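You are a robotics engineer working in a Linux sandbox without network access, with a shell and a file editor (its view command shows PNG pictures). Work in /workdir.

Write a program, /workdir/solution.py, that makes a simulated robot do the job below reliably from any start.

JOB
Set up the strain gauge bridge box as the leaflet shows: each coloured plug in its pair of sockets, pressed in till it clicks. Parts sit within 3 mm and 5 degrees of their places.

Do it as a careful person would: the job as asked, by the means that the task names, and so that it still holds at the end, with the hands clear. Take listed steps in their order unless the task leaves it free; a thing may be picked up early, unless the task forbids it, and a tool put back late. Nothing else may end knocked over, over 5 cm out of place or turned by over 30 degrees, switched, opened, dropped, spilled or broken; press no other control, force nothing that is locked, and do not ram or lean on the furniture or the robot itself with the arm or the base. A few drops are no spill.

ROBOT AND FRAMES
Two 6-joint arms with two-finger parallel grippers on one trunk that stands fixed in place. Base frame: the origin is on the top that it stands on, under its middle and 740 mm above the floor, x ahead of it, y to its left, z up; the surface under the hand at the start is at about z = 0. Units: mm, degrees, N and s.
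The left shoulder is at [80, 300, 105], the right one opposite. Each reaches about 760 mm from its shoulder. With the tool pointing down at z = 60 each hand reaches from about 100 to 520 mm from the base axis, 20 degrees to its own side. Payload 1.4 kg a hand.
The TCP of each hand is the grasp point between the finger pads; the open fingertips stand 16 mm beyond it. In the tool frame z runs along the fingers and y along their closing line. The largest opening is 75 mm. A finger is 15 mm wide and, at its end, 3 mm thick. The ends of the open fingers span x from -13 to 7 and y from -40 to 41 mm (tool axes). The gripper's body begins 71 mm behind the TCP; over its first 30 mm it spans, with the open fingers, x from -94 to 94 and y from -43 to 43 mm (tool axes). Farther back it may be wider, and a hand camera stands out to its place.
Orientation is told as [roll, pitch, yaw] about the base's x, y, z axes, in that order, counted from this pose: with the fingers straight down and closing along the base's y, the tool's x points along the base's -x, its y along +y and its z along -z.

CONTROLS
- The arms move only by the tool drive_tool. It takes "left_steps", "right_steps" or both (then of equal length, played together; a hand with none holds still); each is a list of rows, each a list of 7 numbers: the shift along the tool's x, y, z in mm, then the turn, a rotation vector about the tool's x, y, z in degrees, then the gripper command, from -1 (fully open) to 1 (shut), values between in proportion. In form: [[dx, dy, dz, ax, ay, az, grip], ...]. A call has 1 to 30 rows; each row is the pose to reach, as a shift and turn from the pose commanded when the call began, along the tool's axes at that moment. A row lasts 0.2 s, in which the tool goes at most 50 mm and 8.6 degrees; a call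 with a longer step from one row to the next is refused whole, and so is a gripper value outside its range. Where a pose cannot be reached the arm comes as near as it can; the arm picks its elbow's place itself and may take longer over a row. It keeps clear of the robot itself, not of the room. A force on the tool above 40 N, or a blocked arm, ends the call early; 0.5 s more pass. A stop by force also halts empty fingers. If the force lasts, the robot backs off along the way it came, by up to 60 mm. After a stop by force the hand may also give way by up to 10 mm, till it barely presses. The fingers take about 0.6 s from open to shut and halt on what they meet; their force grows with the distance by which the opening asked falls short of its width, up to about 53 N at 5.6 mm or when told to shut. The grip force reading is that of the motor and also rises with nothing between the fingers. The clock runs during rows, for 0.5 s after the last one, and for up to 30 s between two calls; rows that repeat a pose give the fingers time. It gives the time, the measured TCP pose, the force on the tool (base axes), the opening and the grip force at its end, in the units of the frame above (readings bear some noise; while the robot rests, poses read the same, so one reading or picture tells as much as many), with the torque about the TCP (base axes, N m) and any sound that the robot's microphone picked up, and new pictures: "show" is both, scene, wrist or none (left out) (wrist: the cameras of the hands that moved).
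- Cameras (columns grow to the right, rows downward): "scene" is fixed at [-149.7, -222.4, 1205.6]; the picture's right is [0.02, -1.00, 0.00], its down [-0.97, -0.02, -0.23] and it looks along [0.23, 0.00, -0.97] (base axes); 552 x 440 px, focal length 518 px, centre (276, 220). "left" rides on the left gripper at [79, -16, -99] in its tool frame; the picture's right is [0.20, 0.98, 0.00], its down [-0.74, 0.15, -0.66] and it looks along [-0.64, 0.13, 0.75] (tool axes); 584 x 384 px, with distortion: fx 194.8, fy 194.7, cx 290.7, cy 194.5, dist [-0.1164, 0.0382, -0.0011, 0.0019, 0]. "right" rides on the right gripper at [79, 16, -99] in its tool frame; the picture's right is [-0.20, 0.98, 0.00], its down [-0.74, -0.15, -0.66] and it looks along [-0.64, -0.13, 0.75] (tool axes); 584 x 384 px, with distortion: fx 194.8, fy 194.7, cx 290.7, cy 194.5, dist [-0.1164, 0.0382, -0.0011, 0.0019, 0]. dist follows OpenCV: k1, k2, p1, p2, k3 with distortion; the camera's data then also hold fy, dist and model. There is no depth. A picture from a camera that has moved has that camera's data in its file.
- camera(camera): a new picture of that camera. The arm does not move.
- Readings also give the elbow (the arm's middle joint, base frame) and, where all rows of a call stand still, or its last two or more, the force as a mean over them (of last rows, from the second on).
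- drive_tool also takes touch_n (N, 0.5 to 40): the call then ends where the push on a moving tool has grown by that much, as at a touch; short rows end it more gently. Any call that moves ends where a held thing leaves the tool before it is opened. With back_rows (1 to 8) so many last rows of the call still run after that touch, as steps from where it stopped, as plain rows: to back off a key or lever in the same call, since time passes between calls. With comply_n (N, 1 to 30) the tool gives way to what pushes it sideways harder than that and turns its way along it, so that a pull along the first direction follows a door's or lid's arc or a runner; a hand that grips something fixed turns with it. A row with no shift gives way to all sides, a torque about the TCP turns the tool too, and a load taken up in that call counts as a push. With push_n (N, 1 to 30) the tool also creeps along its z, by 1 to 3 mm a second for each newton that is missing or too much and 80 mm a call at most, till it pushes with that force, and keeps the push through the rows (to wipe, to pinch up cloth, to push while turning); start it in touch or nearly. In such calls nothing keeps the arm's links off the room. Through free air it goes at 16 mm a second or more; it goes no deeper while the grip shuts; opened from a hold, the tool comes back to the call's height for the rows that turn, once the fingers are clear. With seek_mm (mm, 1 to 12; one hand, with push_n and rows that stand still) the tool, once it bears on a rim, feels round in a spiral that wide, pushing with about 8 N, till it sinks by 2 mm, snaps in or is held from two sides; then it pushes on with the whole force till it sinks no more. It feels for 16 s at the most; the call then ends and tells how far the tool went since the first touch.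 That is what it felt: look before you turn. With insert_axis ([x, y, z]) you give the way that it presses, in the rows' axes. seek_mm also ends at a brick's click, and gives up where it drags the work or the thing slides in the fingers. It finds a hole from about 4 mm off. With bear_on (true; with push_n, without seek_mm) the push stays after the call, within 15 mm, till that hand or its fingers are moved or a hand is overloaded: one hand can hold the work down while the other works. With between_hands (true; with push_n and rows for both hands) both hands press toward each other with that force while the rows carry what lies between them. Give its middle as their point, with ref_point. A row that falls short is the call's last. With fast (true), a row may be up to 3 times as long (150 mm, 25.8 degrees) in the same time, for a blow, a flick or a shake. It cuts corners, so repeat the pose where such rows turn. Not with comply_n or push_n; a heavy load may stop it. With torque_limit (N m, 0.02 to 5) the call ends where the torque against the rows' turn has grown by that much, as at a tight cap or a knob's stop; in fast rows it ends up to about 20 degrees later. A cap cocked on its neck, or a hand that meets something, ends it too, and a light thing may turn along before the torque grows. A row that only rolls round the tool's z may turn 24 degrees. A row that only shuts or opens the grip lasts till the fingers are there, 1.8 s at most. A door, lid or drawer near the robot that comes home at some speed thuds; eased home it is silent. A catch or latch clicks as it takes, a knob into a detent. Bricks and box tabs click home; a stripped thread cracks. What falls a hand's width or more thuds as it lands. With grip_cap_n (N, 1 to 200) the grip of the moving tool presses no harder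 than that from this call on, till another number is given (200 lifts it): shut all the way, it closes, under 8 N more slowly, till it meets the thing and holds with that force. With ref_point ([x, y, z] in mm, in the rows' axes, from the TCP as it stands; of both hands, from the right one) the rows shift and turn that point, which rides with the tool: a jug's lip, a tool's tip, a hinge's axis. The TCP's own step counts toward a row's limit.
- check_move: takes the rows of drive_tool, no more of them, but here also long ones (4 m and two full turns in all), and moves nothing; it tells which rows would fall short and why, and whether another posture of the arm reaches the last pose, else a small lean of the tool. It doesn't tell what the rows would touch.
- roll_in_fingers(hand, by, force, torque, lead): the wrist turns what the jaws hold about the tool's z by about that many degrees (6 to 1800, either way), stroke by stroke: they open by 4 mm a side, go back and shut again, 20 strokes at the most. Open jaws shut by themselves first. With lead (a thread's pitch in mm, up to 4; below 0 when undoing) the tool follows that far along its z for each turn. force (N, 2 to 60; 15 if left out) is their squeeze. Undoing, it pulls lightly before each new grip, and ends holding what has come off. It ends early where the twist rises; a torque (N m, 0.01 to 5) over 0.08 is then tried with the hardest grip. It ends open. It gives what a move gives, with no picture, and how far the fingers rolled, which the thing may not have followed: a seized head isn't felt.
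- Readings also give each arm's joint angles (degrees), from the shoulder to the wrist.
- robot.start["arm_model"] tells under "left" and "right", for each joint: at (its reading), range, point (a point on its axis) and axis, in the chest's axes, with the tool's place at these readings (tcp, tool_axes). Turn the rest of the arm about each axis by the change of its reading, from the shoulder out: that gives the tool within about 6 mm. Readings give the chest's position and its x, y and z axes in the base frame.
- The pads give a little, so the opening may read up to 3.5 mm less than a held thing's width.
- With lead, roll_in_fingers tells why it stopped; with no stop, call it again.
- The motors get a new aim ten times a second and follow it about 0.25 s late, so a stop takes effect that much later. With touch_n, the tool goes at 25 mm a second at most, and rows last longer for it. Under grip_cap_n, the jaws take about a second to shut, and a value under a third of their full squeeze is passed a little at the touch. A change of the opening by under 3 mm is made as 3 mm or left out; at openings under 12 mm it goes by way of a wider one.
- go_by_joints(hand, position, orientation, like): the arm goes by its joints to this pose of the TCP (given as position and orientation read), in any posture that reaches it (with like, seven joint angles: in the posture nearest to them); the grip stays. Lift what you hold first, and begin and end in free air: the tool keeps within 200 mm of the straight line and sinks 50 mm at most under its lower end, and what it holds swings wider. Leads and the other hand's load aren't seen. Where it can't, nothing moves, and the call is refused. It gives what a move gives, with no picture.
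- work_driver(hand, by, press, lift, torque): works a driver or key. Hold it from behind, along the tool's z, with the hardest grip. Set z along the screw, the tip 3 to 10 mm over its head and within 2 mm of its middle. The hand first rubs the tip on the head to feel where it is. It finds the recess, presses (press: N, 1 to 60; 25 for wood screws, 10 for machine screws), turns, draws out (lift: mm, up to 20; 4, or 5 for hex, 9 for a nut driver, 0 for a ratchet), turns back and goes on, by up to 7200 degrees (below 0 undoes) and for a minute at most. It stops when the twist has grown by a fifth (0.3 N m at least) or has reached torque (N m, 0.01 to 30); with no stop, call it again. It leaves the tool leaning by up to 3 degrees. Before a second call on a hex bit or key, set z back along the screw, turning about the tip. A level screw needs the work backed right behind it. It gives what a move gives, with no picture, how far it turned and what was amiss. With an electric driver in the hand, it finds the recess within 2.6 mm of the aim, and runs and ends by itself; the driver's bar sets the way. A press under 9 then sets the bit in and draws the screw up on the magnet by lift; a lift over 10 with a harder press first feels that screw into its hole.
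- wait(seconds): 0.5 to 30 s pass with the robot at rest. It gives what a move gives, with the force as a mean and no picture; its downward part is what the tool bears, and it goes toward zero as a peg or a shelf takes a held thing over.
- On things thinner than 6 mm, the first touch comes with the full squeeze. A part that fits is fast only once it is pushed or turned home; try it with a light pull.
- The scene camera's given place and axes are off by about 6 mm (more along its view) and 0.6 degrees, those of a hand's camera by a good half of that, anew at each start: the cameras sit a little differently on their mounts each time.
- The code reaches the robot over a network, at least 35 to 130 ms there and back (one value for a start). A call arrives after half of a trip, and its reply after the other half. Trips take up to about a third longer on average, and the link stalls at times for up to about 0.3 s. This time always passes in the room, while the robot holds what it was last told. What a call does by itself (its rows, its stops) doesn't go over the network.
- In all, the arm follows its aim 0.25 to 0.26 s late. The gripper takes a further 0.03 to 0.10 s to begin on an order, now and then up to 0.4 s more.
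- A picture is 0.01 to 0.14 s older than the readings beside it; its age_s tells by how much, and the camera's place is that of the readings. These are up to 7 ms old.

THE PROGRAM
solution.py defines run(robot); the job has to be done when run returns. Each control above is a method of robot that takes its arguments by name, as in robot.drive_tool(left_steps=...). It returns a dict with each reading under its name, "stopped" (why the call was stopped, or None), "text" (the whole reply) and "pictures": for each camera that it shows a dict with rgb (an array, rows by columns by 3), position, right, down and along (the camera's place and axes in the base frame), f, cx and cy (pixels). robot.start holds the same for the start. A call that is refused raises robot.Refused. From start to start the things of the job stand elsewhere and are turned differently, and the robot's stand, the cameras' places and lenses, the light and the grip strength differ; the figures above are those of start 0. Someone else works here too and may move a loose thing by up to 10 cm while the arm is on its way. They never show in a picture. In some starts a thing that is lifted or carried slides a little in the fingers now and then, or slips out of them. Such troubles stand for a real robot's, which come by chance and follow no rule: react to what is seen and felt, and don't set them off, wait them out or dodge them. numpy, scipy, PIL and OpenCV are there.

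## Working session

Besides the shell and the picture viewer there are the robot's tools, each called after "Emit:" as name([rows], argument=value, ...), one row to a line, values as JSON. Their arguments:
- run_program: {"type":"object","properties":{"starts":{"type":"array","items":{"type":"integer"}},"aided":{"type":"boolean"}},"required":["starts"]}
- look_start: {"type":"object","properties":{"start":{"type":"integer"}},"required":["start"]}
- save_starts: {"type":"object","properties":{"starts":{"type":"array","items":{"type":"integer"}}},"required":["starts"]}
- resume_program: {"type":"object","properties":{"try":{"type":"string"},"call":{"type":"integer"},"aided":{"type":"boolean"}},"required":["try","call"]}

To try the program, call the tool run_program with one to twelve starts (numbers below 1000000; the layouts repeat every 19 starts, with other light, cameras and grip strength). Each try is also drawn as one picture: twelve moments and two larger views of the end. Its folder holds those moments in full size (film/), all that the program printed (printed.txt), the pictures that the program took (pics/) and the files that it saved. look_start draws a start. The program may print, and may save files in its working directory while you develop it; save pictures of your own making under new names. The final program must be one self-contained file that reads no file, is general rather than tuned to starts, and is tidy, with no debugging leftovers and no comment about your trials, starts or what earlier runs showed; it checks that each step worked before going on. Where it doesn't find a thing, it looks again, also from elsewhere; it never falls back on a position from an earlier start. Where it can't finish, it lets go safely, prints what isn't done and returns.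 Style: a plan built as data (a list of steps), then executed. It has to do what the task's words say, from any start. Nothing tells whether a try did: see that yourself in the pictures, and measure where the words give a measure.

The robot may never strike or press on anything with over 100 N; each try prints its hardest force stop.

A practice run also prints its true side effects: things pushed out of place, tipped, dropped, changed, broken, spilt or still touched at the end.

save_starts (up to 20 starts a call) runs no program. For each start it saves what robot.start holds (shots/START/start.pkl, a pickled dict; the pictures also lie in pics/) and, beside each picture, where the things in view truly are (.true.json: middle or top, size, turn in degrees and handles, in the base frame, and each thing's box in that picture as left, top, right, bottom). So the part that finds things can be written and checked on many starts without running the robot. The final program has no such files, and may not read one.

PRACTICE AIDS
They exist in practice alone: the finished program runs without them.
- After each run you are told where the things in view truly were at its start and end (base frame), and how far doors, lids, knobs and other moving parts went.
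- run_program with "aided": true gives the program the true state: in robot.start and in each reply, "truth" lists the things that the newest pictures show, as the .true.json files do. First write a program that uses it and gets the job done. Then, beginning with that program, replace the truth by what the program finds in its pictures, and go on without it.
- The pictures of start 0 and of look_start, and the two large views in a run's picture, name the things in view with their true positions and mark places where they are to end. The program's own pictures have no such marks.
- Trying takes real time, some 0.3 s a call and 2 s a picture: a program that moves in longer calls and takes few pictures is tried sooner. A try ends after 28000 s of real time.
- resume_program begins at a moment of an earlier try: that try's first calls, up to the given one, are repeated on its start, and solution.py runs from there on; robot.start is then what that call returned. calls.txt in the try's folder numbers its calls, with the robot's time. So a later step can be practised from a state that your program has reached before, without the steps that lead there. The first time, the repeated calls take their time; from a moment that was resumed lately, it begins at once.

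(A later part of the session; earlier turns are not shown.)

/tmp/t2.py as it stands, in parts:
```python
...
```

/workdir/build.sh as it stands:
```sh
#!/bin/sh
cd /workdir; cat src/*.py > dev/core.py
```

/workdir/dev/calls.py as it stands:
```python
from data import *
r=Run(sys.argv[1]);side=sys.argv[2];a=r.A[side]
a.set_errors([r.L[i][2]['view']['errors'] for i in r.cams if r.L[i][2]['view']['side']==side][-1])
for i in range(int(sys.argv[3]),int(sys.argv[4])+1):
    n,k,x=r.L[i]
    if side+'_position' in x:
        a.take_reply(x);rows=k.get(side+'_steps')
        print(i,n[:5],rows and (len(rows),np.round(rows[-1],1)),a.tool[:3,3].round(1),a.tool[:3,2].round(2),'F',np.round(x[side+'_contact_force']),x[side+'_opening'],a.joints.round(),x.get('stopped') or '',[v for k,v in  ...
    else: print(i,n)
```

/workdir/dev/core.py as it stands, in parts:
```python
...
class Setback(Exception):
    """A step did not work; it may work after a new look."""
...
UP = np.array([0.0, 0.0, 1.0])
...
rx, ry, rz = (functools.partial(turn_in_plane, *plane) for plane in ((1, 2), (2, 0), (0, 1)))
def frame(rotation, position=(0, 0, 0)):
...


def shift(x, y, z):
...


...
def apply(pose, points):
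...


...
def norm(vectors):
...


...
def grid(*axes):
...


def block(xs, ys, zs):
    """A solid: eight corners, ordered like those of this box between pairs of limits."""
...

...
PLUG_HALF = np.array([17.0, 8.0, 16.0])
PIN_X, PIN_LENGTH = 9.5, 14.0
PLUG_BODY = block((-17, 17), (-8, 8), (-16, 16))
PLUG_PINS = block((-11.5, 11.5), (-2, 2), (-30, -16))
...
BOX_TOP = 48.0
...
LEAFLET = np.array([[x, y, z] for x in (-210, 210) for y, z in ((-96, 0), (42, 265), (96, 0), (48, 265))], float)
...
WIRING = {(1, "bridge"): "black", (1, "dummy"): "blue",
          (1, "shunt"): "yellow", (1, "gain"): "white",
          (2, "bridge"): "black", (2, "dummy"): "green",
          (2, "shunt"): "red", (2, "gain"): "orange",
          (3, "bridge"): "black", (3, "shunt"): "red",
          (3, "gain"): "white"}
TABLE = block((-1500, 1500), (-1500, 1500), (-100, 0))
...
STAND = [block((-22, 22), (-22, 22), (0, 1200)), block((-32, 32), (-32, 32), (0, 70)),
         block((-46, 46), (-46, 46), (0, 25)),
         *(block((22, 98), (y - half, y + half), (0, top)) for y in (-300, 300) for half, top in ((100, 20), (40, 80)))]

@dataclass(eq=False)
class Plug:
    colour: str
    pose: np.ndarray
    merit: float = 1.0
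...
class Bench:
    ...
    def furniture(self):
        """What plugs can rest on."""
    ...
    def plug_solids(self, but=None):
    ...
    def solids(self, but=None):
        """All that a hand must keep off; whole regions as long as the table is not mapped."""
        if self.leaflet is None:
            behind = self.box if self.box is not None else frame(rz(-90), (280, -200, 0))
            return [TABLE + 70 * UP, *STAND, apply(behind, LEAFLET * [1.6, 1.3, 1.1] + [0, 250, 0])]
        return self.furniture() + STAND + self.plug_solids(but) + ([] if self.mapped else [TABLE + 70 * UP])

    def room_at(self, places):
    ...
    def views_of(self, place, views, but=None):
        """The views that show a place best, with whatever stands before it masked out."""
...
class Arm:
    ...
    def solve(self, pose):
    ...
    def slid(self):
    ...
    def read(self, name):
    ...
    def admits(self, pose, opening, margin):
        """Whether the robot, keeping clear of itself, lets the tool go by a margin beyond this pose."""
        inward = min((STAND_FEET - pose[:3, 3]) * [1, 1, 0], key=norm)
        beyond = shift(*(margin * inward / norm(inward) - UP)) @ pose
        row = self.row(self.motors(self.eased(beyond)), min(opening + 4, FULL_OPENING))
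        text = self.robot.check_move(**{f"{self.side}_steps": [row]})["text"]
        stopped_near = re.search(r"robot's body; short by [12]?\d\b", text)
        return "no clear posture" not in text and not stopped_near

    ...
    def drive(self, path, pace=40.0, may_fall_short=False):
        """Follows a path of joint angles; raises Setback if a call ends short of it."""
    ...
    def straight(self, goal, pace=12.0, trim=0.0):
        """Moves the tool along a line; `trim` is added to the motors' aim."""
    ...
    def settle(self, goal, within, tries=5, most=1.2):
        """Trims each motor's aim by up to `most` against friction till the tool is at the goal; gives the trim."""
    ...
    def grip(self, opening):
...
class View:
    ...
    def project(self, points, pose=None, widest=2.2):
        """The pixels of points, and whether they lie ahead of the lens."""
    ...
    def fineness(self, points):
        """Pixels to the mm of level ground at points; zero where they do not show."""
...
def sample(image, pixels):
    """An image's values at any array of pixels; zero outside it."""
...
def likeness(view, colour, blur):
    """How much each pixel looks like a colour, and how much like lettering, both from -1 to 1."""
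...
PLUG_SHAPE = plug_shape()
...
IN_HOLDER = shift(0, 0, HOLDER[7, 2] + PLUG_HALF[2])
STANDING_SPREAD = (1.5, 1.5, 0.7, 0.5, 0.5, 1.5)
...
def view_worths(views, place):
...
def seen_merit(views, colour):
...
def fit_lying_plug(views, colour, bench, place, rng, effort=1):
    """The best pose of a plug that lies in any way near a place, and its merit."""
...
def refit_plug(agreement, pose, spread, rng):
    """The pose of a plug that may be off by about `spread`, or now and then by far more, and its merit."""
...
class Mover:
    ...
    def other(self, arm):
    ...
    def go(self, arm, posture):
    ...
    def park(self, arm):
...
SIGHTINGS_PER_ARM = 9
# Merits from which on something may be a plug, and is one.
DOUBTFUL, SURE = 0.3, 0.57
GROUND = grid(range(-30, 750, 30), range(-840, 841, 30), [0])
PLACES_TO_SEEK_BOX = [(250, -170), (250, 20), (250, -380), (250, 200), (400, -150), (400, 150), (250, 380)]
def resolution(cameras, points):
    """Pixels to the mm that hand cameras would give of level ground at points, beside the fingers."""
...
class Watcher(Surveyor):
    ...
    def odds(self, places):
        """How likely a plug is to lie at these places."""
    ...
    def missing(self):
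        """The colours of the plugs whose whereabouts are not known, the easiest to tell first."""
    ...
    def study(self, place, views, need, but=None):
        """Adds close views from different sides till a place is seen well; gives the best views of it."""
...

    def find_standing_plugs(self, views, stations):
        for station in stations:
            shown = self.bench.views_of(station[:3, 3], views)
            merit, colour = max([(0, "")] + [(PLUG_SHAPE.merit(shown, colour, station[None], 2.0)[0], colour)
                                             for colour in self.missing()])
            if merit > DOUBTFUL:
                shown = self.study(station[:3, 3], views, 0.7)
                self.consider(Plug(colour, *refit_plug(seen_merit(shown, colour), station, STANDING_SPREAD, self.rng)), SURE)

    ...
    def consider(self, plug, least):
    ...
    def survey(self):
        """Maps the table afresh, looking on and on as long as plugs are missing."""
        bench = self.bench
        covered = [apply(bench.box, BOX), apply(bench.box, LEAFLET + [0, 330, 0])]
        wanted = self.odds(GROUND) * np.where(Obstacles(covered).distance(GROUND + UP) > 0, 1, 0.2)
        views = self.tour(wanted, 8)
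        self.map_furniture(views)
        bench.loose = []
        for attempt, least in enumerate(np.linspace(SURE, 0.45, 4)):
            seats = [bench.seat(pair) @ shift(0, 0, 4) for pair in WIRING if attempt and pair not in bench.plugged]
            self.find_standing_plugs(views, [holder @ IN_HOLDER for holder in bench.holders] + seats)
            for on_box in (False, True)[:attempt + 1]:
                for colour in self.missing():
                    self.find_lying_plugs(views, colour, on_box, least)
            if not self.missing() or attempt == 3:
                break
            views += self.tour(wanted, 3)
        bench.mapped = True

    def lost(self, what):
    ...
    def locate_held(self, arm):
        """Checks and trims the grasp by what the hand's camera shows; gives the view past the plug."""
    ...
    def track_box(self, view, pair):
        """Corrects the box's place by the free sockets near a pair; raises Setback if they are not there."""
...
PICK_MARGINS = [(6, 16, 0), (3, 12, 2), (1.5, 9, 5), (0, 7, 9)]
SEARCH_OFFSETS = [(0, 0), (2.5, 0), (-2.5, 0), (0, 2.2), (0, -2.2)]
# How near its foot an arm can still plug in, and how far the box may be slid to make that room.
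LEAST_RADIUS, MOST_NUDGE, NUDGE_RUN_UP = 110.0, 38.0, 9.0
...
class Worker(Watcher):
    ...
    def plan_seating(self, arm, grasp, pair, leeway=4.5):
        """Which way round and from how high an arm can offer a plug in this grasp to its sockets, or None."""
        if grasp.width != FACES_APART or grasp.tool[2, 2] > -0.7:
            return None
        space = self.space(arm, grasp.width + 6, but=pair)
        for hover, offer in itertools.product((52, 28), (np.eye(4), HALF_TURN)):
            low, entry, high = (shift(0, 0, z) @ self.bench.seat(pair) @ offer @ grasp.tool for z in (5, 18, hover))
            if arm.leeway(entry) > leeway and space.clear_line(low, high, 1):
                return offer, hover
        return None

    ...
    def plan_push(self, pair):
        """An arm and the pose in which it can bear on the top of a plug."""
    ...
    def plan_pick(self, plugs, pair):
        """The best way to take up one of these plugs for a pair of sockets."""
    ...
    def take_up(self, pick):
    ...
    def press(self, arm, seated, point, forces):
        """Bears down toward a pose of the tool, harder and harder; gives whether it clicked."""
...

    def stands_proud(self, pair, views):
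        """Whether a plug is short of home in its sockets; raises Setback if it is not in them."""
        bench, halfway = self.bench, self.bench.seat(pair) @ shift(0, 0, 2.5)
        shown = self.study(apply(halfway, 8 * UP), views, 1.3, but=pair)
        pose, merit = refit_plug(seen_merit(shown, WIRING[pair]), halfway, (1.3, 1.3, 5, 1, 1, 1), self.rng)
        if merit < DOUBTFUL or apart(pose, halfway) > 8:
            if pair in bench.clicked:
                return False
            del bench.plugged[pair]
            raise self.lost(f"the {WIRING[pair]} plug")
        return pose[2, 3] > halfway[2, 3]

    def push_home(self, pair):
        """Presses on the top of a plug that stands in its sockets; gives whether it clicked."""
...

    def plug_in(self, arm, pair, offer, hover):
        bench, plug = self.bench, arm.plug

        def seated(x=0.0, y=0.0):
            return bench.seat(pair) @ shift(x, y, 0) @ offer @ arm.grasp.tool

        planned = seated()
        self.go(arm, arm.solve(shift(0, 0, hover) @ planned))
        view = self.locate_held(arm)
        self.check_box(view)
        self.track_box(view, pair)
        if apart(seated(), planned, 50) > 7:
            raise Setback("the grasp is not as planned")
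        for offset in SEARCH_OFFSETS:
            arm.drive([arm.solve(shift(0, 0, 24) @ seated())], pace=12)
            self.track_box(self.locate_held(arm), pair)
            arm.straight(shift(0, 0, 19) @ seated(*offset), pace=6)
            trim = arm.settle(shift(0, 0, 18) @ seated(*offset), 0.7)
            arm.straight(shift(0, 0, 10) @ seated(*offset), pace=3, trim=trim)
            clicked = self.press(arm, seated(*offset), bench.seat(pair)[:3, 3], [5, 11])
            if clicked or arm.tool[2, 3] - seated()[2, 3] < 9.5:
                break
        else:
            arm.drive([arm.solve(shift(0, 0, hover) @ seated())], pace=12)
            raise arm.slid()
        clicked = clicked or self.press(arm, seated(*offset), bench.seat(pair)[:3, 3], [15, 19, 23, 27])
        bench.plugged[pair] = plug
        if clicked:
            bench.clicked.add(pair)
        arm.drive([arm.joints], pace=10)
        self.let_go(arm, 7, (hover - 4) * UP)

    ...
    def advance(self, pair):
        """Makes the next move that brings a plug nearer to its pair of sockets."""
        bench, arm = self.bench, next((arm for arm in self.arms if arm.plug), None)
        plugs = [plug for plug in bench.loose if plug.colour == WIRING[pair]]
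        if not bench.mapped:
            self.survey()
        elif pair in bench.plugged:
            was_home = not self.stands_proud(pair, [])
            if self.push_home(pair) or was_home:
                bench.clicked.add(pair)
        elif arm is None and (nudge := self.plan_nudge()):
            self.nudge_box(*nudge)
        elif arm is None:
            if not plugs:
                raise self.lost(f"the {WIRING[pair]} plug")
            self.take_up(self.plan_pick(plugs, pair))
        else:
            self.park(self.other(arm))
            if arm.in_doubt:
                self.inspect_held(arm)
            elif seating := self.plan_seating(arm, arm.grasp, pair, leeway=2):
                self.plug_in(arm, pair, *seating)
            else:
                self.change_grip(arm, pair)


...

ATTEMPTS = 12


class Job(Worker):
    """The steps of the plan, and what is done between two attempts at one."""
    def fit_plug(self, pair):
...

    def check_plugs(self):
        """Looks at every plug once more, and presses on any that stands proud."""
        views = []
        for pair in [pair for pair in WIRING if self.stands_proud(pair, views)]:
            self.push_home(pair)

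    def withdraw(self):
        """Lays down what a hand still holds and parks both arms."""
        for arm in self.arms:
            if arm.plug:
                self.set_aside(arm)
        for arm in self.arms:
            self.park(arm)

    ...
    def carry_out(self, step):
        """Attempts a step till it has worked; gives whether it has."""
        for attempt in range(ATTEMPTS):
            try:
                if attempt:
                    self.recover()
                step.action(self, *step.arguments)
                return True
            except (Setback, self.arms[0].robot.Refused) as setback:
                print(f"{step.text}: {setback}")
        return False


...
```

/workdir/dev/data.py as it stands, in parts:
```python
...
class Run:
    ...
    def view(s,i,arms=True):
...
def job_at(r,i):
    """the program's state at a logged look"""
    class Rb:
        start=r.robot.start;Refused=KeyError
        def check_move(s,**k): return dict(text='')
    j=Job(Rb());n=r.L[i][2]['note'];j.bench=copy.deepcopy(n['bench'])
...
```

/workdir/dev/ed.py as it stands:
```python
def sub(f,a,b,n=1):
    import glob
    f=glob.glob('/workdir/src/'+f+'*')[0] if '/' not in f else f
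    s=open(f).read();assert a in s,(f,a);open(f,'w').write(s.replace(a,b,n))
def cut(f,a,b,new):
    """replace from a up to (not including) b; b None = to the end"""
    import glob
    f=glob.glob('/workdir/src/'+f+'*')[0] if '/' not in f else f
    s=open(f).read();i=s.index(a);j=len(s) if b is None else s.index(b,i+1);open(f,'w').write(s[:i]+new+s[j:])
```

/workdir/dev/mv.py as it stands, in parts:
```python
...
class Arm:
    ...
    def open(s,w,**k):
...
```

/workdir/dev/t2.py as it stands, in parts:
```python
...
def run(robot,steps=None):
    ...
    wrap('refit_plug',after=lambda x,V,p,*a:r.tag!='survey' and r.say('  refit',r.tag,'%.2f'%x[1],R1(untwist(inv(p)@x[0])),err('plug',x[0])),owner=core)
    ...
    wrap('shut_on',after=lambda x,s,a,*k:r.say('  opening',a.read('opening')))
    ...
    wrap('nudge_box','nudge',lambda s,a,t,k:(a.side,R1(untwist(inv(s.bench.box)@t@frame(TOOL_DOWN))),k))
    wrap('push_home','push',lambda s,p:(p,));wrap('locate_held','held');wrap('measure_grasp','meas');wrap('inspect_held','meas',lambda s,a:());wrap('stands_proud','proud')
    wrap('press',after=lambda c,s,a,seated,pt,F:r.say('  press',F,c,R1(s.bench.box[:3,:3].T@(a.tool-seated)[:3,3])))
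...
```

```bash
cd /workdir; ./tr 025_start49 93 175 'seek' | cut -c1-160; ./py dev/calls.py 025_start49 right 104 116 | cut -c1-220
```

```text
[94 220s]   refit pick 0.90 [ 0.1  0.2  0.   0.1  0.1 -0.3] err [ 0.  -0.8 -0. ] tilt 0 yaw -0
[98 224s]   refit pick 0.83 [-0.5 -0.3  0.1  0.2  0.  -0.3] err [ 0.5 -0.6 -0.1] tilt 0 yaw -1
[103 229s]   opening 15.3
[105 231s]   refit held 0.56 [-0.8  0.1  0.7 -0.1 -0.7 -0.1] err [ 0.4  0.8 -0. ] tilt 1 yaw 0
[105 231s] plug_in right (1, 'bridge') [0. 0. 0.] 52 [ 1.6 -0.  14.5]
[107 233s]   refit held 0.56 [-0.9  0.3  0.4 -0.   0.4 -0.1] err [-0.2 -0.7 -0.4] tilt -0 yaw -0
[107 233s]   box [ 0.2 -0.2] [ 0.   0.5 -0.1]
[109 235s]   refit held 0.54 [-0.8  0.9  0.8 -0.4 -0.4 -0.6] err [ 0.8 -0.6 -0.7] tilt 1 yaw -0
[109 235s]   box [-1.  -0.1] [-0.9  0.5 -0.1]
[115 241s]   press [5, 11] False [-1.4  1.7 14.2]
[117 242s]   refit held 0.54 [-0.9  0.2  0.2  0.   0.4  0.1] err [ 0.7  0.  -0.3] tilt -0 yaw -0
[117 242s]   box [0.6 0.1] [-0.4  0.6 -0.1]
[122 248s]   press [5, 11] False [ 0.8 -1.4 13.6]
[124 249s]   refit held 0.54 [-0.8  0.4  0.3  0.1  0.1  0. ] err [ 0.8 -0.5 -0.2] tilt 0 yaw -0
[124 249s]   box [ 0.  -0.3] [-0.4  0.3 -0.1]
[133 258s]   press [5, 11] False [-0.1 -0.1 13.8]
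[135 259s]   refit held 0.55 [-0.8  0.3  0.6  0.  -0.8 -0. ] err [-0.4 -0.8 -0.7] tilt 1 yaw -0
[135 259s]   box [0.4 0.6] [ 0.   0.9 -0.1]
[142 266s]   press [5, 11] False [ 0.1  0.2 14. ]
[144 267s]   refit held 0.56 [-0.7  0.4  0.4  0.1  0.4  0. ] err [ 0.6 -0.6 -0.6] tilt 0 yaw -0
[144 267s]   box [-0.1 -0.3] [-0.1  0.6 -0.1]
[150 274s]   press [5, 11] False [-0.6 -1.3 13.6]
[151 276s] PRINT plug black into bridge 1: the plug may have slid in the fingers
[153 278s] inspect_held
[157 284s]   refit meas 0.77 [-1.1  0.4  0.7  0.   0.8  0.1] err [ 0.8  0.8 -0.7] tilt 0 yaw -0
[158 288s] plug_in right (1, 'bridge') [0. 0. 0.] 52 [ 1.5  0.  14.5]
[160 291s]   refit held 0.55 [ 0.1  0.9 -0.1 -0.3 -0.5 -0.3] err [ 0.5 -0.3 -0.5] tilt -0 yaw -0
[160 291s]   box [ 0.2 -0.4] [ 0.1  0.2 -0.1]
[162 293s]   refit held 0.58 [ 0.3  0.4  0.1  0.1 -0.2 -0. ] err [ 0.2 -0.8 -0.6] tilt -1 yaw -1
[162 293s]   box [-0.5  0.5] [-0.4  0.8 -0.1]
[171 302s]   press [5, 11] False [-0.8  0.   6.1]
[173 304s] heard snap
[173 304s]   press [15, 19, 23, 27] True [-0.8 -0.6  0.2]
104 drive (5, array([  0.6,   0.8, -50.9,  -0.3,  -0.2,  -0.3,   1. ])) [313.1 -46.2 101.8] [ 0. -0. -1.] F [4. 4. 2.] 15.3 [ 48.  29.  74.  81.  90. -39.]  
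105 camera
106 drive (5, array([124.2,  -9.6, -18.9,  -1. ,  -1.1,   9.4,   1. ])) [ 318.5 -168.9  130.5] [ 0.01  0.01 -1.  ] F [2. 2. 1.] 15.3 [ 31.  12.  90.  81.  89. -46.]  
107 camera
108 drive (3, array([-0.5, -0.8, 27.4,  0.1,  1. , -0. ,  1. ])) [ 317.  -171.4  106. ] [ 0. -0. -1.] F [ 1. -0.  2.] 15.3 [ 31.  12.  96.  76.  90. -46.]  
109 camera
110 drive (1, array([-1. ,  0. ,  5.5, -0. , -0.8,  0. ,  1. ])) [ 316.7 -170.6   97.7] [-0.    0.01 -1.  ] F [-0. -1. -1.] 15.3 [ 31.  12.  98.  74.  89. -47.]  
111 drive (1, array([ 0.7, -1.9,  1.1,  0.1, -0.1,  0.3,  1. ])) [ 317.7 -172.3   97. ] [-0.  0. -1.] F [-6. -2. -2.] 15.3 [ 31.  12.  98.  74.  89. -47.]  
112 drive (1, array([-0.5, -0.7,  0.5,  0.2, -0.2, -0.1,  1. ])) [ 319.2 -172.    96.5] [ 0.    0.01 -1.  ] F [ 0. -0.  1.] 15.3 [ 31.  13.  98.  73.  89. -47.]  
113 drive (3, array([-0.2, -0.2,  8. , -0. ,  0. ,  0. ,  1. ])) [ 321.3 -170.8   93. ] [ 0.01  0.01 -1.  ] F [2. 2. 5.] 15.3 [ 31.  13.  98.  72.  89. -47.]  
114 drive (2, array([-1.6,  4.7,  8.6, -1.6,  0.4, -0.2,  1. ])) [ 320.7 -170.6   92.9] [ 0.01  0.01 -1.  ] F [ 2.  1. 10.] 15.3 [ 31.  13.  98.  72.  89. -47.]  
115 drive (2, array([-1.6,  2.8, 11.2, -1.7,  0.1,  0. ,  1. ])) [ 320.5 -170.9   92.6] [ 0.01  0.02 -1.  ] F [ 3.  3. 15.] 15.3 [ 31.  12.  99.  72.  89. -47.]  
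116 drive (3, array([  3.4,  -2.8, -34.6,   3.1,  -0.2,  -0.1,   1. ])) [ 319.1 -171.8  101.4] [ 0.    0.01 -1.  ] F [2. 0. 0.] 15.3 [ 31.  12.  97.  75.  90. -46.]  
```

```bash
cd /workdir; ./tr 025_start56 405 524 'seek' | cut -c1-150 | grep -v "consider.*no truth"; grep -nE "take_up|lay_down" runs/025_start5[23]/trace.txt | grep -A3 -m8 "red right 34" | cut -c6-120
```

```text
[408 605s]   refit pick 1.02 [-0.  -0.   0.1 -0.1 -0.  -0.5] err [-0.  -1.  -0.2] tilt 0 yaw -0
[413 610s]   opening 15.2
[415 611s]   refit held 0.67 [ 0.1 -0.1 -0.2  0.   0.3 -0.1] err [-0.2  0.3  0.6] tilt 1 yaw -0
[415 611s] plug_in right (2, 'shunt') [0. 0. 0.] 52 [-0.9  0.  17.7]
[417 615s] PRINT plug red into shunt 2: the right arm stopped: stopped in row 12 (right hand): the held thing left the tool; the commanded pose is now
[420 620s] survey
[439 666s] consider orange 1.14 [311.  26.  38.] err [ 0.5  1.1 -0.1] tilt 0 yaw 0
[443 676s] consider red 1.06 [ 164. -212.    9.] err [-0.7 -0.9  0.1] tilt -2 yaw 0
[446 684s] consider black 0.87 [ 341. -657.    9.] err [-1.3 -0.5  1.7] tilt -1 yaw -0
[448 691s] consider white 0.87 [ 132. -406.    7.] err [ 0.5  0.7 -0.9] tilt 1 yaw 1
[461 718s] consider red 1.14 [ 284. -305.   56.] err [-0.  -0.1  0. ] tilt 0 yaw 0
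[461 718s] surveyed 5 []
[461 718s] take_up red right 34.0 1.4 50.0 [ 284. -305.   56.]
[463 726s]   refit pick 1.09 [-0.2  0.4 -0.2  0.9 -0.4 -0.3] err [ 0.2 -0.7  0.3] tilt 1 yaw 0
[466 728s]   refit pick 1.07 [ 0.2  0.1  0.2  0.5 -0.2 -0.2] err [-0.  -0.8  0.1] tilt 1 yaw -0
[469 732s]   opening 33.1
[471 734s]   refit held 0.76 [ 0.3 -0.4 -0.2  0.2 -0.  -0. ] err [-0.1 -0.8 -0.4] tilt 1 yaw 0
[471 734s] lay_down right [233. 138.   9.]
[473 739s]   refit held 0.75 [ 0.6 -0.3 -0.4 -1.3  0.   0. ] err [-1.1 -0.6  0.6] tilt -0 yaw -0
[477 743s]   refit lay 1.10 [-0.4  0.3 -0.1  0.7 -0.3  0.2] err [ 0.9 -0.4 -0.3] tilt 1 yaw -0
[477 743s] take_up red left 34.0 0.0 50.0 [232. 138.   8.]
[481 752s]   refit pick -0.19 [ 0.3 -0.1 -0.3 -0.1 -0.4 -0.2] err [ 0.5 -0.3  0. ] tilt 1 yaw -1
[481 752s]   wide -0.09 err [ 38.  -20.  -32.8] tilt 20 yaw 0
[481 752s] PRINT plug red into shunt 2: the red plug is not where it was
[484 757s] survey
[502 791s] consider orange 1.08 [311.  27.  38.] err [ 1.2  1.4 -0.2] tilt 0 yaw 0
[507 811s] consider red 1.22 [291. 126.   9.] err [ 2.1 -0.4  0.4] tilt -1 yaw 0
[514 827s] consider red 1.04 [ 164. -212.    8.] err [ 0.4 -0.   0.2] tilt -2 yaw 2
[519 844s] consider black 0.81 [ 341. -656.    8.] err [-0.5 -0.4  1.5] tilt -1 yaw 1
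[521 851s] consider white 0.97 [ 131. -407.    8.] err [ 1.4 -0.3 -1. ] tilt 1 yaw -0
[521 851s] surveyed 5 []
[521 851s] take_up red left 34.0 0.0 50.0 [291. 126.   9.]
[524 859s]   refit pick 1.06 [ 3.2  0.7  0.9  0.4 -1.6  2.6] err [-1.4 -1.1 -0.5] tilt -1 yaw -1
025_start52/trace.txt:210:[510 726s] take_up red right 34.0 0.7 50.0 [ 416. -476.   11.]
025_start52/trace.txt:216:[528 741s] lay_down right [129.   9.  11.]
025_start52/trace.txt:220:[694 753s] take_up red right 34.0 0.0 50.0 [127.   7.   8.]
025_start52/trace.txt:226:[719 780s] lay_down right [123. 115.   9.]
025_start52/trace.txt:230:[726 790s] take_up red left 34.0 0.0 50.0 [123. 114.   8.]
025_start52/trace.txt:251:[772 848s] take_up white right 34.0 1.4 50.0 [432. -54.   8.]

025_start53/trace.txt:234:[574 920s] take_up red right 34.0 0.0 50.0 [ 406. -305.   11.]
025_start53/trace.txt:240:[593 938s] lay_down right [130. 122.   9.]
025_start53/trace.txt:244:[848 949s] take_up red right 34.0 0.0 50.0 [131. 121.   9.]
025_start53/trace.txt:250:[866 988s] lay_down right [125.  66.   9.]
025_start53/trace.txt:254:[874 1001s] take_up red left 34.0 0.0 50.0 [126.  66.   8.]
025_start53/trace.txt:275:[921 1063s] take_up white left 34.0 0.8 50.0 [401.  26.  15.]
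```

```bash
cd /workdir; cat > /tmp/a.py <<'E'
from data import *
import re
for run,a,b in(('025_start52',515,694),('025_start53',578,848),('025_start51',470,483)):
    r=Run(run);c=Counter()
    for k in range(a,b+1):
        n,kw,x=r.L[k]
        if n=='check_move': c[list(kw)[0],re.sub(r'[-\d.]+','#',x['text'][:170])]+=1
    print(run);[print('  ',v,k) for k,v in c.items()]
E
./py /tmp/a.py
```

```text
025_start52
   3 ('right_steps', 'every row is in reach')
   3 ('left_steps', 'every row is in reach')
   158 ('left_steps', 'left hand would fall short: row # (row #: the arm would meet the other arm; short by # mm and # degrees; no clear posture reaches the last pose from here)')
025_start53
   3 ('right_steps', 'every row is in reach')
   3 ('left_steps', 'left hand would fall short: row # (row #: joint #, # at its end (# is at the shoulder); short by # mm and # degrees; another posture of the arm reaches the last po')
   128 ('left_steps', 'left hand would fall short: row # (row #: the arm would meet the other arm; short by # mm and # degrees; no clear posture reaches the last pose from here; it does')
   29 ('left_steps', 'left hand would fall short: row # (row #: the arm would meet the other arm; short by # mm and # degrees; no clear posture reaches the last pose from here; it does ')
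   42 ('left_steps', 'left hand would fall short: row # (row #: the arm would meet the other arm; short by # mm and # degrees; no clear posture reaches the last pose from here; it does w')
   8 ('left_steps', 'left hand would fall short: row # (row #: joint # at its end (# is at the shoulder); short by # mm and # degrees; another posture of the arm reaches the last pose')
   12 ('left_steps', 'left hand would fall short: row # (row #: joint # at its end (# is at the shoulder); short by # mm and # degrees; no clear posture reaches the last pose from here')
   2 ('left_steps', 'left hand would fall short: row # (row #: the arm would meet the other arm; short by # mm and # degrees; another posture of the arm reaches the last pose)')
   27 ('left_steps', 'left hand would fall short: row # (row #: the arm would meet the other arm; short by # mm and # degrees; no clear posture reaches the last pose from here)')
025_start51
   1 ('right_steps', "right hand would fall short: row # (row #: the arm would meet the robot's body; short by # mm and # degrees; another posture of the arm reaches the last pose)")
   3 ('right_steps', 'right hand would fall short: row # (row #: the arm would meet the other arm; short by # mm and # degrees; another posture of the arm reaches the last pose)')
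   1 ('right_steps', 'right hand would fall short: row # (row #: the arm would meet the other arm; short by # mm and # degrees; no clear posture reaches the last pose from here; it does w')
   1 ('right_steps', 'every row is in reach')
```

```bash
cd /workdir; cat > /tmp/a.py <<'E'
import re,glob,numpy as np
R=[]
for f in sorted(glob.glob('runs/02[345]_*/trace.txt')):
    for l in open(f):
        m=re.search(r'refit proud ([-\d.]+) \[([^\]]*)\] err \[([^\]]*)\]',l)
        if m: R.append((float(m[1]),*map(float,m[2].split()[:3]),float(m[3].split()[2]),f[5:16]+l[:6]))
A=np.array([r[:5] for r in R]);print(len(A));print(np.percentile(A,[0,1,5,50,95,99,100],axis=0).round(2));print(sorted(R)[:5]);print(sorted(R,key=lambda r:-r[3])[:20])
E
./py /tmp/a.py
```

```text
210
[[ 0.57 -1.4  -4.9  -5.   -2.3 ]
 [ 0.62 -1.1  -3.19 -4.09 -1.96]
 [ 0.7  -0.9  -1.3  -3.7  -1.25]
 [ 0.93 -0.1  -0.3  -2.3  -0.1 ]
 [ 1.12  0.95  0.3   1.92  1.2 ]
 [ 1.18  1.3   0.9   4.68  2.15]
 [ 1.23  1.7   1.    7.8   3.1 ]]
[(0.57, -0.1, -0.4, -1.8, 0.3, '024_start41[737 9'), (0.62, 0.6, -0.4, -1.9, -0.6, '025_start52[849 9'), (0.62, 1.3, -0.3, -3.3, 0.8, '023_start1/[891 1'), (0.64, -0.0, -0.1, -2.7, 0.2, '024_start47[801 1'), (0.65, -0.0, 0.9, -2.7, 0.2, '023_start6/[674 9')]
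[(0.74, 1.7, -1.6, 7.8, 1.7, '025_start50[555 7'), (0.81, -0.9, -2.4, 4.9, -0.5, '024_start55[429 5'), (0.7, 0.0, -3.9, 4.7, -0.2, '023_start36[487 6'), (0.71, -1.0, -2.8, 4.5, 0.9, '024_start48[378 6'), (0.75, 0.5, -4.9, 4.3, 0.2, '024_start42[134 2'), (0.88, -0.2, -1.8, 3.8, -1.3, '024_start47[481 7'), (0.81, -0.7, -3.2, 3.6, 0.8, '024_start48[600 9'), (0.65, 0.7, -3.1, 3.1, 1.4, '024_start46[136 2'), (0.74, 0.6, 0.2, 2.7, 0.8, '023_start36[1164 '), (0.81, -0.2, 0.2, 2.3, 0.2, '024_start46[571 9'), (0.88, -0.5, -1.3, 2.1, 0.4, '024_start47[415 6'), (0.89, -0.3, -1.3, 1.7, -0.2, '023_start6/[130 2'), (0.98, -0.5, -1.0, -0.2, -2.3, '024_start43[726 9'), (0.96, 0.1, -0.9, -0.2, -2.3, '025_start55[836 1'), (0.89, -0.1, -0.2, -0.5, -2.0, '025_start55[832 1'), (1.03, 0.4, -0.1, -0.9, -0.6, '023_start36[1186 '), (1.01, -0.8, -1.0, -0.9, -1.6, '024_start48[684 1'), (0.95, 0.4, -0.1, -0.9, -1.6, '025_start52[843 9'), (0.97, -0.0, -0.1, -1.0, -1.5, '025_start52[843 9'), (0.85, -0.5, -0.6, -1.0, -1.5, '025_start55[834 1')]
```

```bash
cd /workdir; cat > /tmp/e.py <<'E'
from ed import *
sub('c_','''        return "no clear posture" not in text and not stopped_near''','''        return "the other arm" in text or not ("no clear posture" in text or stopped_near)''')
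sub('c_','''"""Whether the robot, keeping clear of itself, lets the tool go by a margin beyond this pose."""''','''"""Whether the robot, keeping clear of its body, lets the tool go by a margin beyond this pose."""''')
cut('k_','    def stands_proud(','    def plug_in(','''    def push_home(self, pair, height):
        """Presses on the top of a plug that stands so high in its sockets; gives whether it clicked."""
        arm, tool = self.plan_push(pair)
        clear, near, touching = (shift(0, 0, max(height, 5) + gap) @ tool for gap in (17, 10, 1))
        self.park(self.other(arm))
        arm.opening = 0
        self.go(arm, arm.solve(clear))
        arm.straight(near)
        arm.straight(touching, pace=3, trim=arm.settle(near, 1.0))
        clicked = self.press(arm, tool, apply(tool, 16 * UP), [6, 14, 20, 25, 29, 33])
        arm.drive([arm.joints], pace=10)
        arm.straight(clear)
        return clicked

''')
cut('k_','        for offset in SEARCH_OFFSETS:','        bench.plugged[pair] = plug','''        odds = np.exp(-norm(SEARCH_AREA) / 1.2)
        for _ in range(6):
            offset = SEARCH_AREA[((norm(SEARCH_AREA[:, None] - SEARCH_AREA) < LEAD_IN) @ odds).argmax()]
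            arm.drive([arm.solve(shift(0, 0, 24) @ seated())], pace=12)
            self.track_box(self.locate_held(arm), pair)
            arm.straight(shift(0, 0, 19) @ seated(*offset), pace=6)
            trim = arm.settle(shift(0, 0, 18) @ seated(*offset), 0.7)
            arm.straight(shift(0, 0, 10) @ seated(*offset), pace=3, trim=trim)
            clicked = self.press(arm, seated(*offset), bench.seat(pair)[:3, 3], [5, 11])
            *landing, height = apply(inv(bench.seat(pair)) @ arm.held_pose, PIN_TIPS) - PIN_TIPS
            if clicked or height < 8:
                break
            odds[norm(SEARCH_AREA - landing) < LEAD_IN] *= 0.1
        else:
            arm.drive([arm.solve(shift(0, 0, hover) @ seated())], pace=12)
            raise arm.slid()
        clicked = clicked or self.press(arm, seated(*offset), bench.seat(pair)[:3, 3], [15, 19, 23, 27])
''')
sub('k_','''SEARCH_OFFSETS = [(0, 0), (2.5, 0), (-2.5, 0), (0, 2.2), (0, -2.2)]
''','''# Where the sockets may be beside the place that they are seen at, and from how far off they take the pins.
SEARCH_AREA, LEAD_IN = grid(range(-12, 13), range(-12, 13)) / 2, 1.9
''')
sub('b_','PLUG_BODY = ','PIN_TIPS = -(PLUG_HALF[2] + PIN_LENGTH) * UP\nPLUG_BODY = ')
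sub('k_','''            was_home = not self.stands_proud(pair, [])
            if self.push_home(pair) or was_home:
                bench.clicked.add(pair)
''','''            height = self.height_in(pair, [])
            if height is None:
                del bench.plugged[pair]
                raise self.lost(f"the {WIRING[pair]} plug")
            if self.push_home(pair, height) or height < PROUD:
                bench.clicked.add(pair)
''')
sub('k_','''            self.take_up(self.plan_pick(plugs, pair))''','''            on_box = [plug for plug in plugs if plug.pose[2, 3] > BOX_TOP]
            self.take_up(self.plan_pick(on_box[:1] or plugs, pair))''')
sub('k_','''        space = self.space(arm, grasp.width + 6, but=pair)
''','''        fallen = next((plug for plug in self.bench.loose if plug.pose[2, 3] > BOX_TOP), None)
        space = self.space(arm, grasp.width + 6, but=fallen)
''')
sub('j_','''            seats = [bench.seat(pair) @ shift(0, 0, 4) for pair in WIRING if attempt and pair not in bench.plugged]
            self.find_standing_plugs(views, [holder @ IN_HOLDER for holder in bench.holders] + seats)
''','''            due = next((pair for pair in WIRING if pair not in bench.plugged), None)
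            if attempt and WIRING[due] in self.missing() and self.height_in(due, views) is not None:
                bench.plugged[due] = Plug(WIRING[due], bench.seat(due))
            self.find_standing_plugs(views)
''')
sub('j_','''    def find_standing_plugs(self, views, stations):
        for station in stations:
''','''    def height_in(self, pair, views):
        """How far the plug in a pair of sockets is short of home, or None if there is none."""
        seat = self.bench.seat(pair)
        agreement = seen_merit(self.study(apply(seat, 10 * UP), views, 1.3, but=pair), WIRING[pair])
        pose, merit = max((refit_plug(agreement, seat @ shift(0, 0, height), (1.3, 1.3, 5, 1, 1, 1), self.rng)
                           for height in (PROUD, 11)), key=lambda fit: fit[1])
        return pose[2, 3] - seat[2, 3] if merit > LIKELY and norm((pose - seat)[:2, 3]) < 7 else None

    def find_standing_plugs(self, views):
        for station in self.bench.holders @ IN_HOLDER:
''')
sub('j_','''# Merits from which on something may be a plug, and is one.
DOUBTFUL, SURE = 0.3, 0.57
''','''# Merits from which on something may be a plug, is likely to be one, and is one.
DOUBTFUL, LIKELY, SURE = 0.3, 0.45, 0.57
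PROUD = 2.5
''')
sub('j_','np.linspace(SURE, 0.45, 4)','np.linspace(SURE, LIKELY, 4)')
cut('l_','    def check_plugs(','    def withdraw','''    def check_plugs(self):
        """Looks at every plug once more, and sees to any that is not home."""
        views = []
        for pair, height in [(pair, self.height_in(pair, views)) for pair in WIRING]:
            if height is None or height > PROUD:
                self.bench.clicked.discard(pair)
                self.fit_plug(pair)

''')
E
PYTHONPATH=dev python3 /tmp/e.py; sed -i "s/wrap('stands_proud','proud')/wrap('height_in','proud')/; s/wrap('push_home','push',lambda s,p:(p,))/wrap('push_home','push',lambda s,p,h:(p,h))/" dev/t2.py
cat > /tmp/a.py <<'E'
from data import *
import core
k=int(sys.argv[1])
for run in ['025_start50','024_start42','024_start46','024_start47','024_start48','023_start6','024_start55','023_start36'][k::2]:
    r=Run(run);I=[i for i in r.cams if r.L[i][2]['tag'] in('study','proud') and i<1300 and 0<len(r.L[i][2]['note']['plugged'])<11 and norm(r.L[i][2]['view']['pose'][:3,3]-r.L[i][2]['note']['box'][:3,3])<290]
    G={}
    for i in I:G.setdefault(len(r.L[i][2]['note']['plugged']),[]).append(i)
    for n,I in G.items():
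        j=job_at(r,I[0]);V=[r.view(i) for i in I[:5]];j.study=lambda p,v,need,but=None:j.bench.views_of(p,v,but);o=[]
        for pair in list(WIRING)[n-1:]:
            p=apply(j.bench.seat(pair),10*UP);w=(view_worths(j.study(p,V,0,pair),p).clip(0,1)**2).sum()
            if w<.9: continue
            M=[];f=refit_plug
            core.refit_plug=lambda *a:(M.append(f(*a)),M[-1])[1]
            h=j.height_in(pair,V);core.refit_plug=f
            o.append(f"{'*'*(pair in j.bench.plugged)}{WIRING[pair][:3]}{max(m[1] for m in M):.2f}"+('' if h is None else f'@{h:.0f}'))
        print(run,n,len(V),*o)
E
(./py /tmp/a.py 0 >/tmp/d1 2>&1 & sleep 3; ./py /tmp/a.py 1 >/tmp/d2 2>&1; wait); tail -n 14 /tmp/d1 /tmp/d2 | cut -c1-200
```

```text
==> /tmp/d1 <==
025_start50 9 2 *bla0.77@11
025_start50 8 5 *ora1.13@1 bla0.82@10
024_start46 1 2 *bla0.65@6 blu-0.28 bla-0.14 gre-0.25
024_start46 3 2
024_start46 4 5 *whi0.69@0 red-0.05 red-0.12 whi0.26
024_start46 6 2 *gre0.81@5 red-0.31 bla0.15
024_start48 6 2 *gre0.71@8 red-0.24 bla0.19
024_start48 10 2 *red0.81@6 whi0.31
024_start55 5 2 *bla0.81@7 gre-0.26 bla-0.09

==> /tmp/d2 <==
024_start42 1 2 *bla0.75@7 blu-0.29 bla-0.10 gre-0.28
024_start47 5 2 *bla0.88@5 gre-0.29 bla-0.14
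024_start47 6 2 *gre0.87@6 red-0.30 bla0.03 red-0.28
023_start6 1 2 *bla0.89@4 blu-0.24 bla-0.17 bla-0.16
023_start36 5 2 *bla0.74@3 bla-0.22
```

```bash
cd /workdir; cat > /tmp/e.py <<'E'
from ed import *
sub('k_','''        for _ in range(6):
            offset =''','''        for entered in np.linspace(8, 10.5, 6):
            offset =''')
sub('k_','if clicked or height < 8:','if clicked or height < entered:')
sub('b_','''        if self.leaflet is None:
            behind = self.box if self.box is not None else frame(rz(-90), (280, -200, 0))
            return [TABLE + 70 * UP, *STAND, apply(behind, LEAFLET * [1.6, 1.3, 1.1] + [0, 250, 0])]
        return self.furniture() + STAND + self.plug_solids(but) + ([] if self.mapped else [TABLE + 70 * UP])
''','''        if self.leaflet is None:
            return [LOW_ZONE, *STAND, FAR_ZONE if self.box is None else apply(self.box, ZONE_BEHIND_BOX)]
        return self.furniture() + STAND + self.plug_solids(but) + ([] if self.mapped else [LOW_ZONE])
''')
sub('b_','''

@dataclass(eq=False)
class Plug:''','''# Where low things and the upright leaflet may be as long as they have not been seen.
LOW_ZONE = TABLE + 70 * UP
FAR_ZONE = apply(frame(rz(-90), (530, 0, 0)), LEAFLET * [4, 1.3, 1.1])
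ZONE_BEHIND_BOX = LEAFLET * [1.6, 1.3, 1.1] + [0, 250, 0]


@dataclass(eq=False)
class Plug:''')
E
PYTHONPATH=dev python3 /tmp/e.py; ./build.sh; awk 'length>120{print FILENAME":"FNR": "$0}' src/*.py; cat > /tmp/a.py <<'E'
import ast,re,collections
s=open('/workdir/dev/core.py').read();c=collections.Counter(re.findall(r'[A-Za-z_]\w*',s));t=ast.parse(s);N=set()
for n in ast.walk(t):
    if isinstance(n,(ast.FunctionDef,ast.ClassDef)):N.add(n.name)
    elif isinstance(n,ast.Name) and isinstance(n.ctx,ast.Store):N.add(n.id)
    elif isinstance(n,ast.Attribute) and isinstance(n.ctx,ast.Store):N.add(n.attr)
    elif isinstance(n,ast.alias):N.add(n.asname or n.name)
    if isinstance(n,ast.FunctionDef):
        L={x.id for x in ast.walk(n) if isinstance(x,ast.Name) and isinstance(x.ctx,ast.Load)}
        U=({x.id for x in ast.walk(n) if isinstance(x,ast.Name) and isinstance(x.ctx,ast.Store)}|{a.arg for a in n.args.args})-L-{'_','self'}
        if U:print(n.name,U)
print([n for n in N if c[n]<2])
E
python3 /tmp/a.py; cp /tmp/a.py dev/lint.py
```

```text
src/b_things.py:76:                 + [apply(plug.pose, solid) for plug in self.loose if plug is not but for solid in (PLUG_BODY, PLUG_PINS)])
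src/f_shapes.py:21:             tests = (0.85 - light) / 0.25, (0.25 - strength) / 0.08, (0.08 - abs(warmth)) / 0.04 + (4 - 10 * light).clip(0)
src/f_shapes.py:146: LEAFLET_SHAPE = Shape(outline(LEAFLET[FACES[2]]), [(LEAFLET[FACES[2]], (1, 0))], block((-200, 200), (-20, 60), (0, 130)), 22)
src/g_plugs.py:24:         votes += weight * (sample(likeness(view, colour, PLUG_SHAPE.grain), view.project(places)[0]) - [0.3, -0.2]).clip(0)
src/j_watcher.py:157:             return resolution(cameras, around).min(1).clip(0, 1.1) * (sight / 12).clip(0.1, 1) * (novelty / 110).clip(0, 1)
src/j_watcher.py:172:         fits = [seek_on_table(BOARD_SHAPE, "grey", views, box @ shift(x, 25, 0), (130, 170, 40), rng, bench.boards[i:i + 1])
src/j_watcher.py:197:                 self.consider(Plug(colour, *refit_plug(seen_merit(shown, colour), station, STANDING_SPREAD, self.rng)), SURE)
src/j_watcher.py:257:             if merit < 0.9 and (other := fit_lying_plug(views, plug.colour, bench, place, self.rng, 2))[1] > merit + 0.2:
['run']
```

```bash
cd /workdir; cat > /tmp/e.py <<'E'
from ed import *
sub('b_','''                + [apply(plug.pose, solid) for plug in self.loose if plug is not but for solid in (PLUG_BODY, PLUG_PINS)])''','''                + [apply(plug.pose, solid) for plug in self.loose if plug is not but
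                   for solid in (PLUG_BODY, PLUG_PINS)])''')
sub('f_','''            tests = (0.85 - light) / 0.25, (0.25 - strength) / 0.08, (0.08 - abs(warmth)) / 0.04 + (4 - 10 * light).clip(0)''','''            neutral_or_dark = (0.08 - abs(warmth)) / 0.04 + (4 - 10 * light).clip(0)
            tests = (0.85 - light) / 0.25, (0.25 - strength) / 0.08, neutral_or_dark''')
sub('f_','''(1, 0))], block((-200''','''(1, 0))],
                      block((-200''')
sub('g_','''        votes += weight * (sample(likeness(view, colour, PLUG_SHAPE.grain), view.project(places)[0]) - [0.3, -0.2]).clip(0)''','''        alike = sample(likeness(view, colour, PLUG_SHAPE.grain), view.project(places)[0])
        votes += weight * (alike - [0.3, -0.2]).clip(0)''')
sub('j_','''            return resolution(cameras, around).min(1).clip(0, 1.1) * (sight / 12).clip(0.1, 1) * (novelty / 110).clip(0, 1)''','''            fineness = resolution(cameras, around).min(1)
            return fineness.clip(0, 1.1) * (sight / 12).clip(0.1, 1) * (novelty / 110).clip(0, 1)''')
sub('j_','''(130, 170, 40), rng, bench.boards[i:i + 1])
                for i, x in enumerate((-280, 280))]''','''(130, 170, 40), rng,
                              bench.boards[i:i + 1]) for i, x in enumerate((-280, 280))]''')
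sub('j_','''                shown = self.study(station[:3, 3], views, 0.7)
                self.consider(Plug(colour, *refit_plug(seen_merit(shown, colour), station, STANDING_SPREAD, self.rng)), SURE)''','''                agreement = seen_merit(self.study(station[:3, 3], views, 0.7), colour)
                self.consider(Plug(colour, *refit_plug(agreement, station, STANDING_SPREAD, self.rng)), SURE)''')
sub('j_','''            if merit < 0.9 and (other := fit_lying_plug(views, plug.colour, bench, place, self.rng, 2))[1] > merit + 0.2:
                pose, merit = other''','''            other = merit < 0.9 and fit_lying_plug(views, plug.colour, bench, place, self.rng, 2)
            if other and other[1] > merit + 0.2:
                pose, merit = other''')
sub('l_','''ATTEMPTS = 12
''','''ATTEMPTS = 12
# How a fit can break down on pictures that show too little.
FIT_ERRORS = (ValueError, IndexError, cv2.error)
''')
sub('l_','except (Setback, self.arms[0].robot.Refused) as','except (Setback, self.arms[0].robot.Refused, *FIT_ERRORS) as')
E
PYTHONPATH=dev python3 /tmp/e.py; ./build.sh; cat > dev/t3.py <<'E'
"""Traced program with injected faults, to exercise the recovery code."""
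import t2,os
from aid import *
def run(robot):
    n=int(os.getcwd().split('start')[-1]);rng=np.random.default_rng(n);done=set();P=list(WIRING)
    faults=dict(zip(rng.permutation([1,2,3]),('box','soft','deaf'))) if n%2 else {}
    faults.update(zip(rng.permutation(range(4,11)),('drop','drop','high')))
    def due(s,k):
        i=len(s.bench.plugged)
        if faults.get(i)==k and i not in done: done.add(i);core.print('INJECT',k);return True
    tb,pr,pi=Job.track_box,Job.press,Job.plug_in
    def drop(a):
        a.grip(40);a.grip(0);raise Setback('dropped')
    def track_box(s,v,pair):
        if due(s,'box'): raise s.lost('the box')
        if due(s,'drop'):
            a=next(a for a in s.arms if a.plug);a.straight(shift(*rng.uniform(-15,15,2),25)@a.tool);drop(a)
        tb(s,v,pair)
    def plug_in(s,a,*k):
        if due(s,'high'): drop(a)
        pi(s,a,*k)
    def press(s,a,seated,pt,F):
        if F[0]==15 and due(s,'soft'): return False
        if F[0]==15 and due(s,'deaf'): return True
        return pr(s,a,seated,pt,F)
    Job.track_box,Job.press,Job.plug_in=track_box,press,plug_in
    t2.run(robot)
E
printf "import sys;sys.path.insert(0,'/workdir/dev')\nfrom t3 import run\n" > solution.py; ./py dev/dry.py 12 13 | cut -c1-300
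```

```text
12 479s cpu17  bla:rW0/16pr blu:rW2/16pr yel:lN0/16H205pr whi:rN0/16_lN0/16H205pr bla:rN0/16_lN0/16H205pr gre:lN0/16H205pr red:rW4/16pr ora:rW0/16pr bla:lN2/16_lN0/16H205pr red:rN1/16_lN0/16H205pr whi:rN1/16_lN0/16H205pr
13 392s cpu9  bla:lW0/16pl blu:rW0/16pr yel:lN2/16H154pr whi:lN0/16H125pr bla:rN1/16H128pl gre:lN2/16H154pr red:rW0/16pr ora:lW3/16pr bla:rN2/16H128pl red:rN1/16H162pr whi:rN0/16_lN0/16H131pr
```

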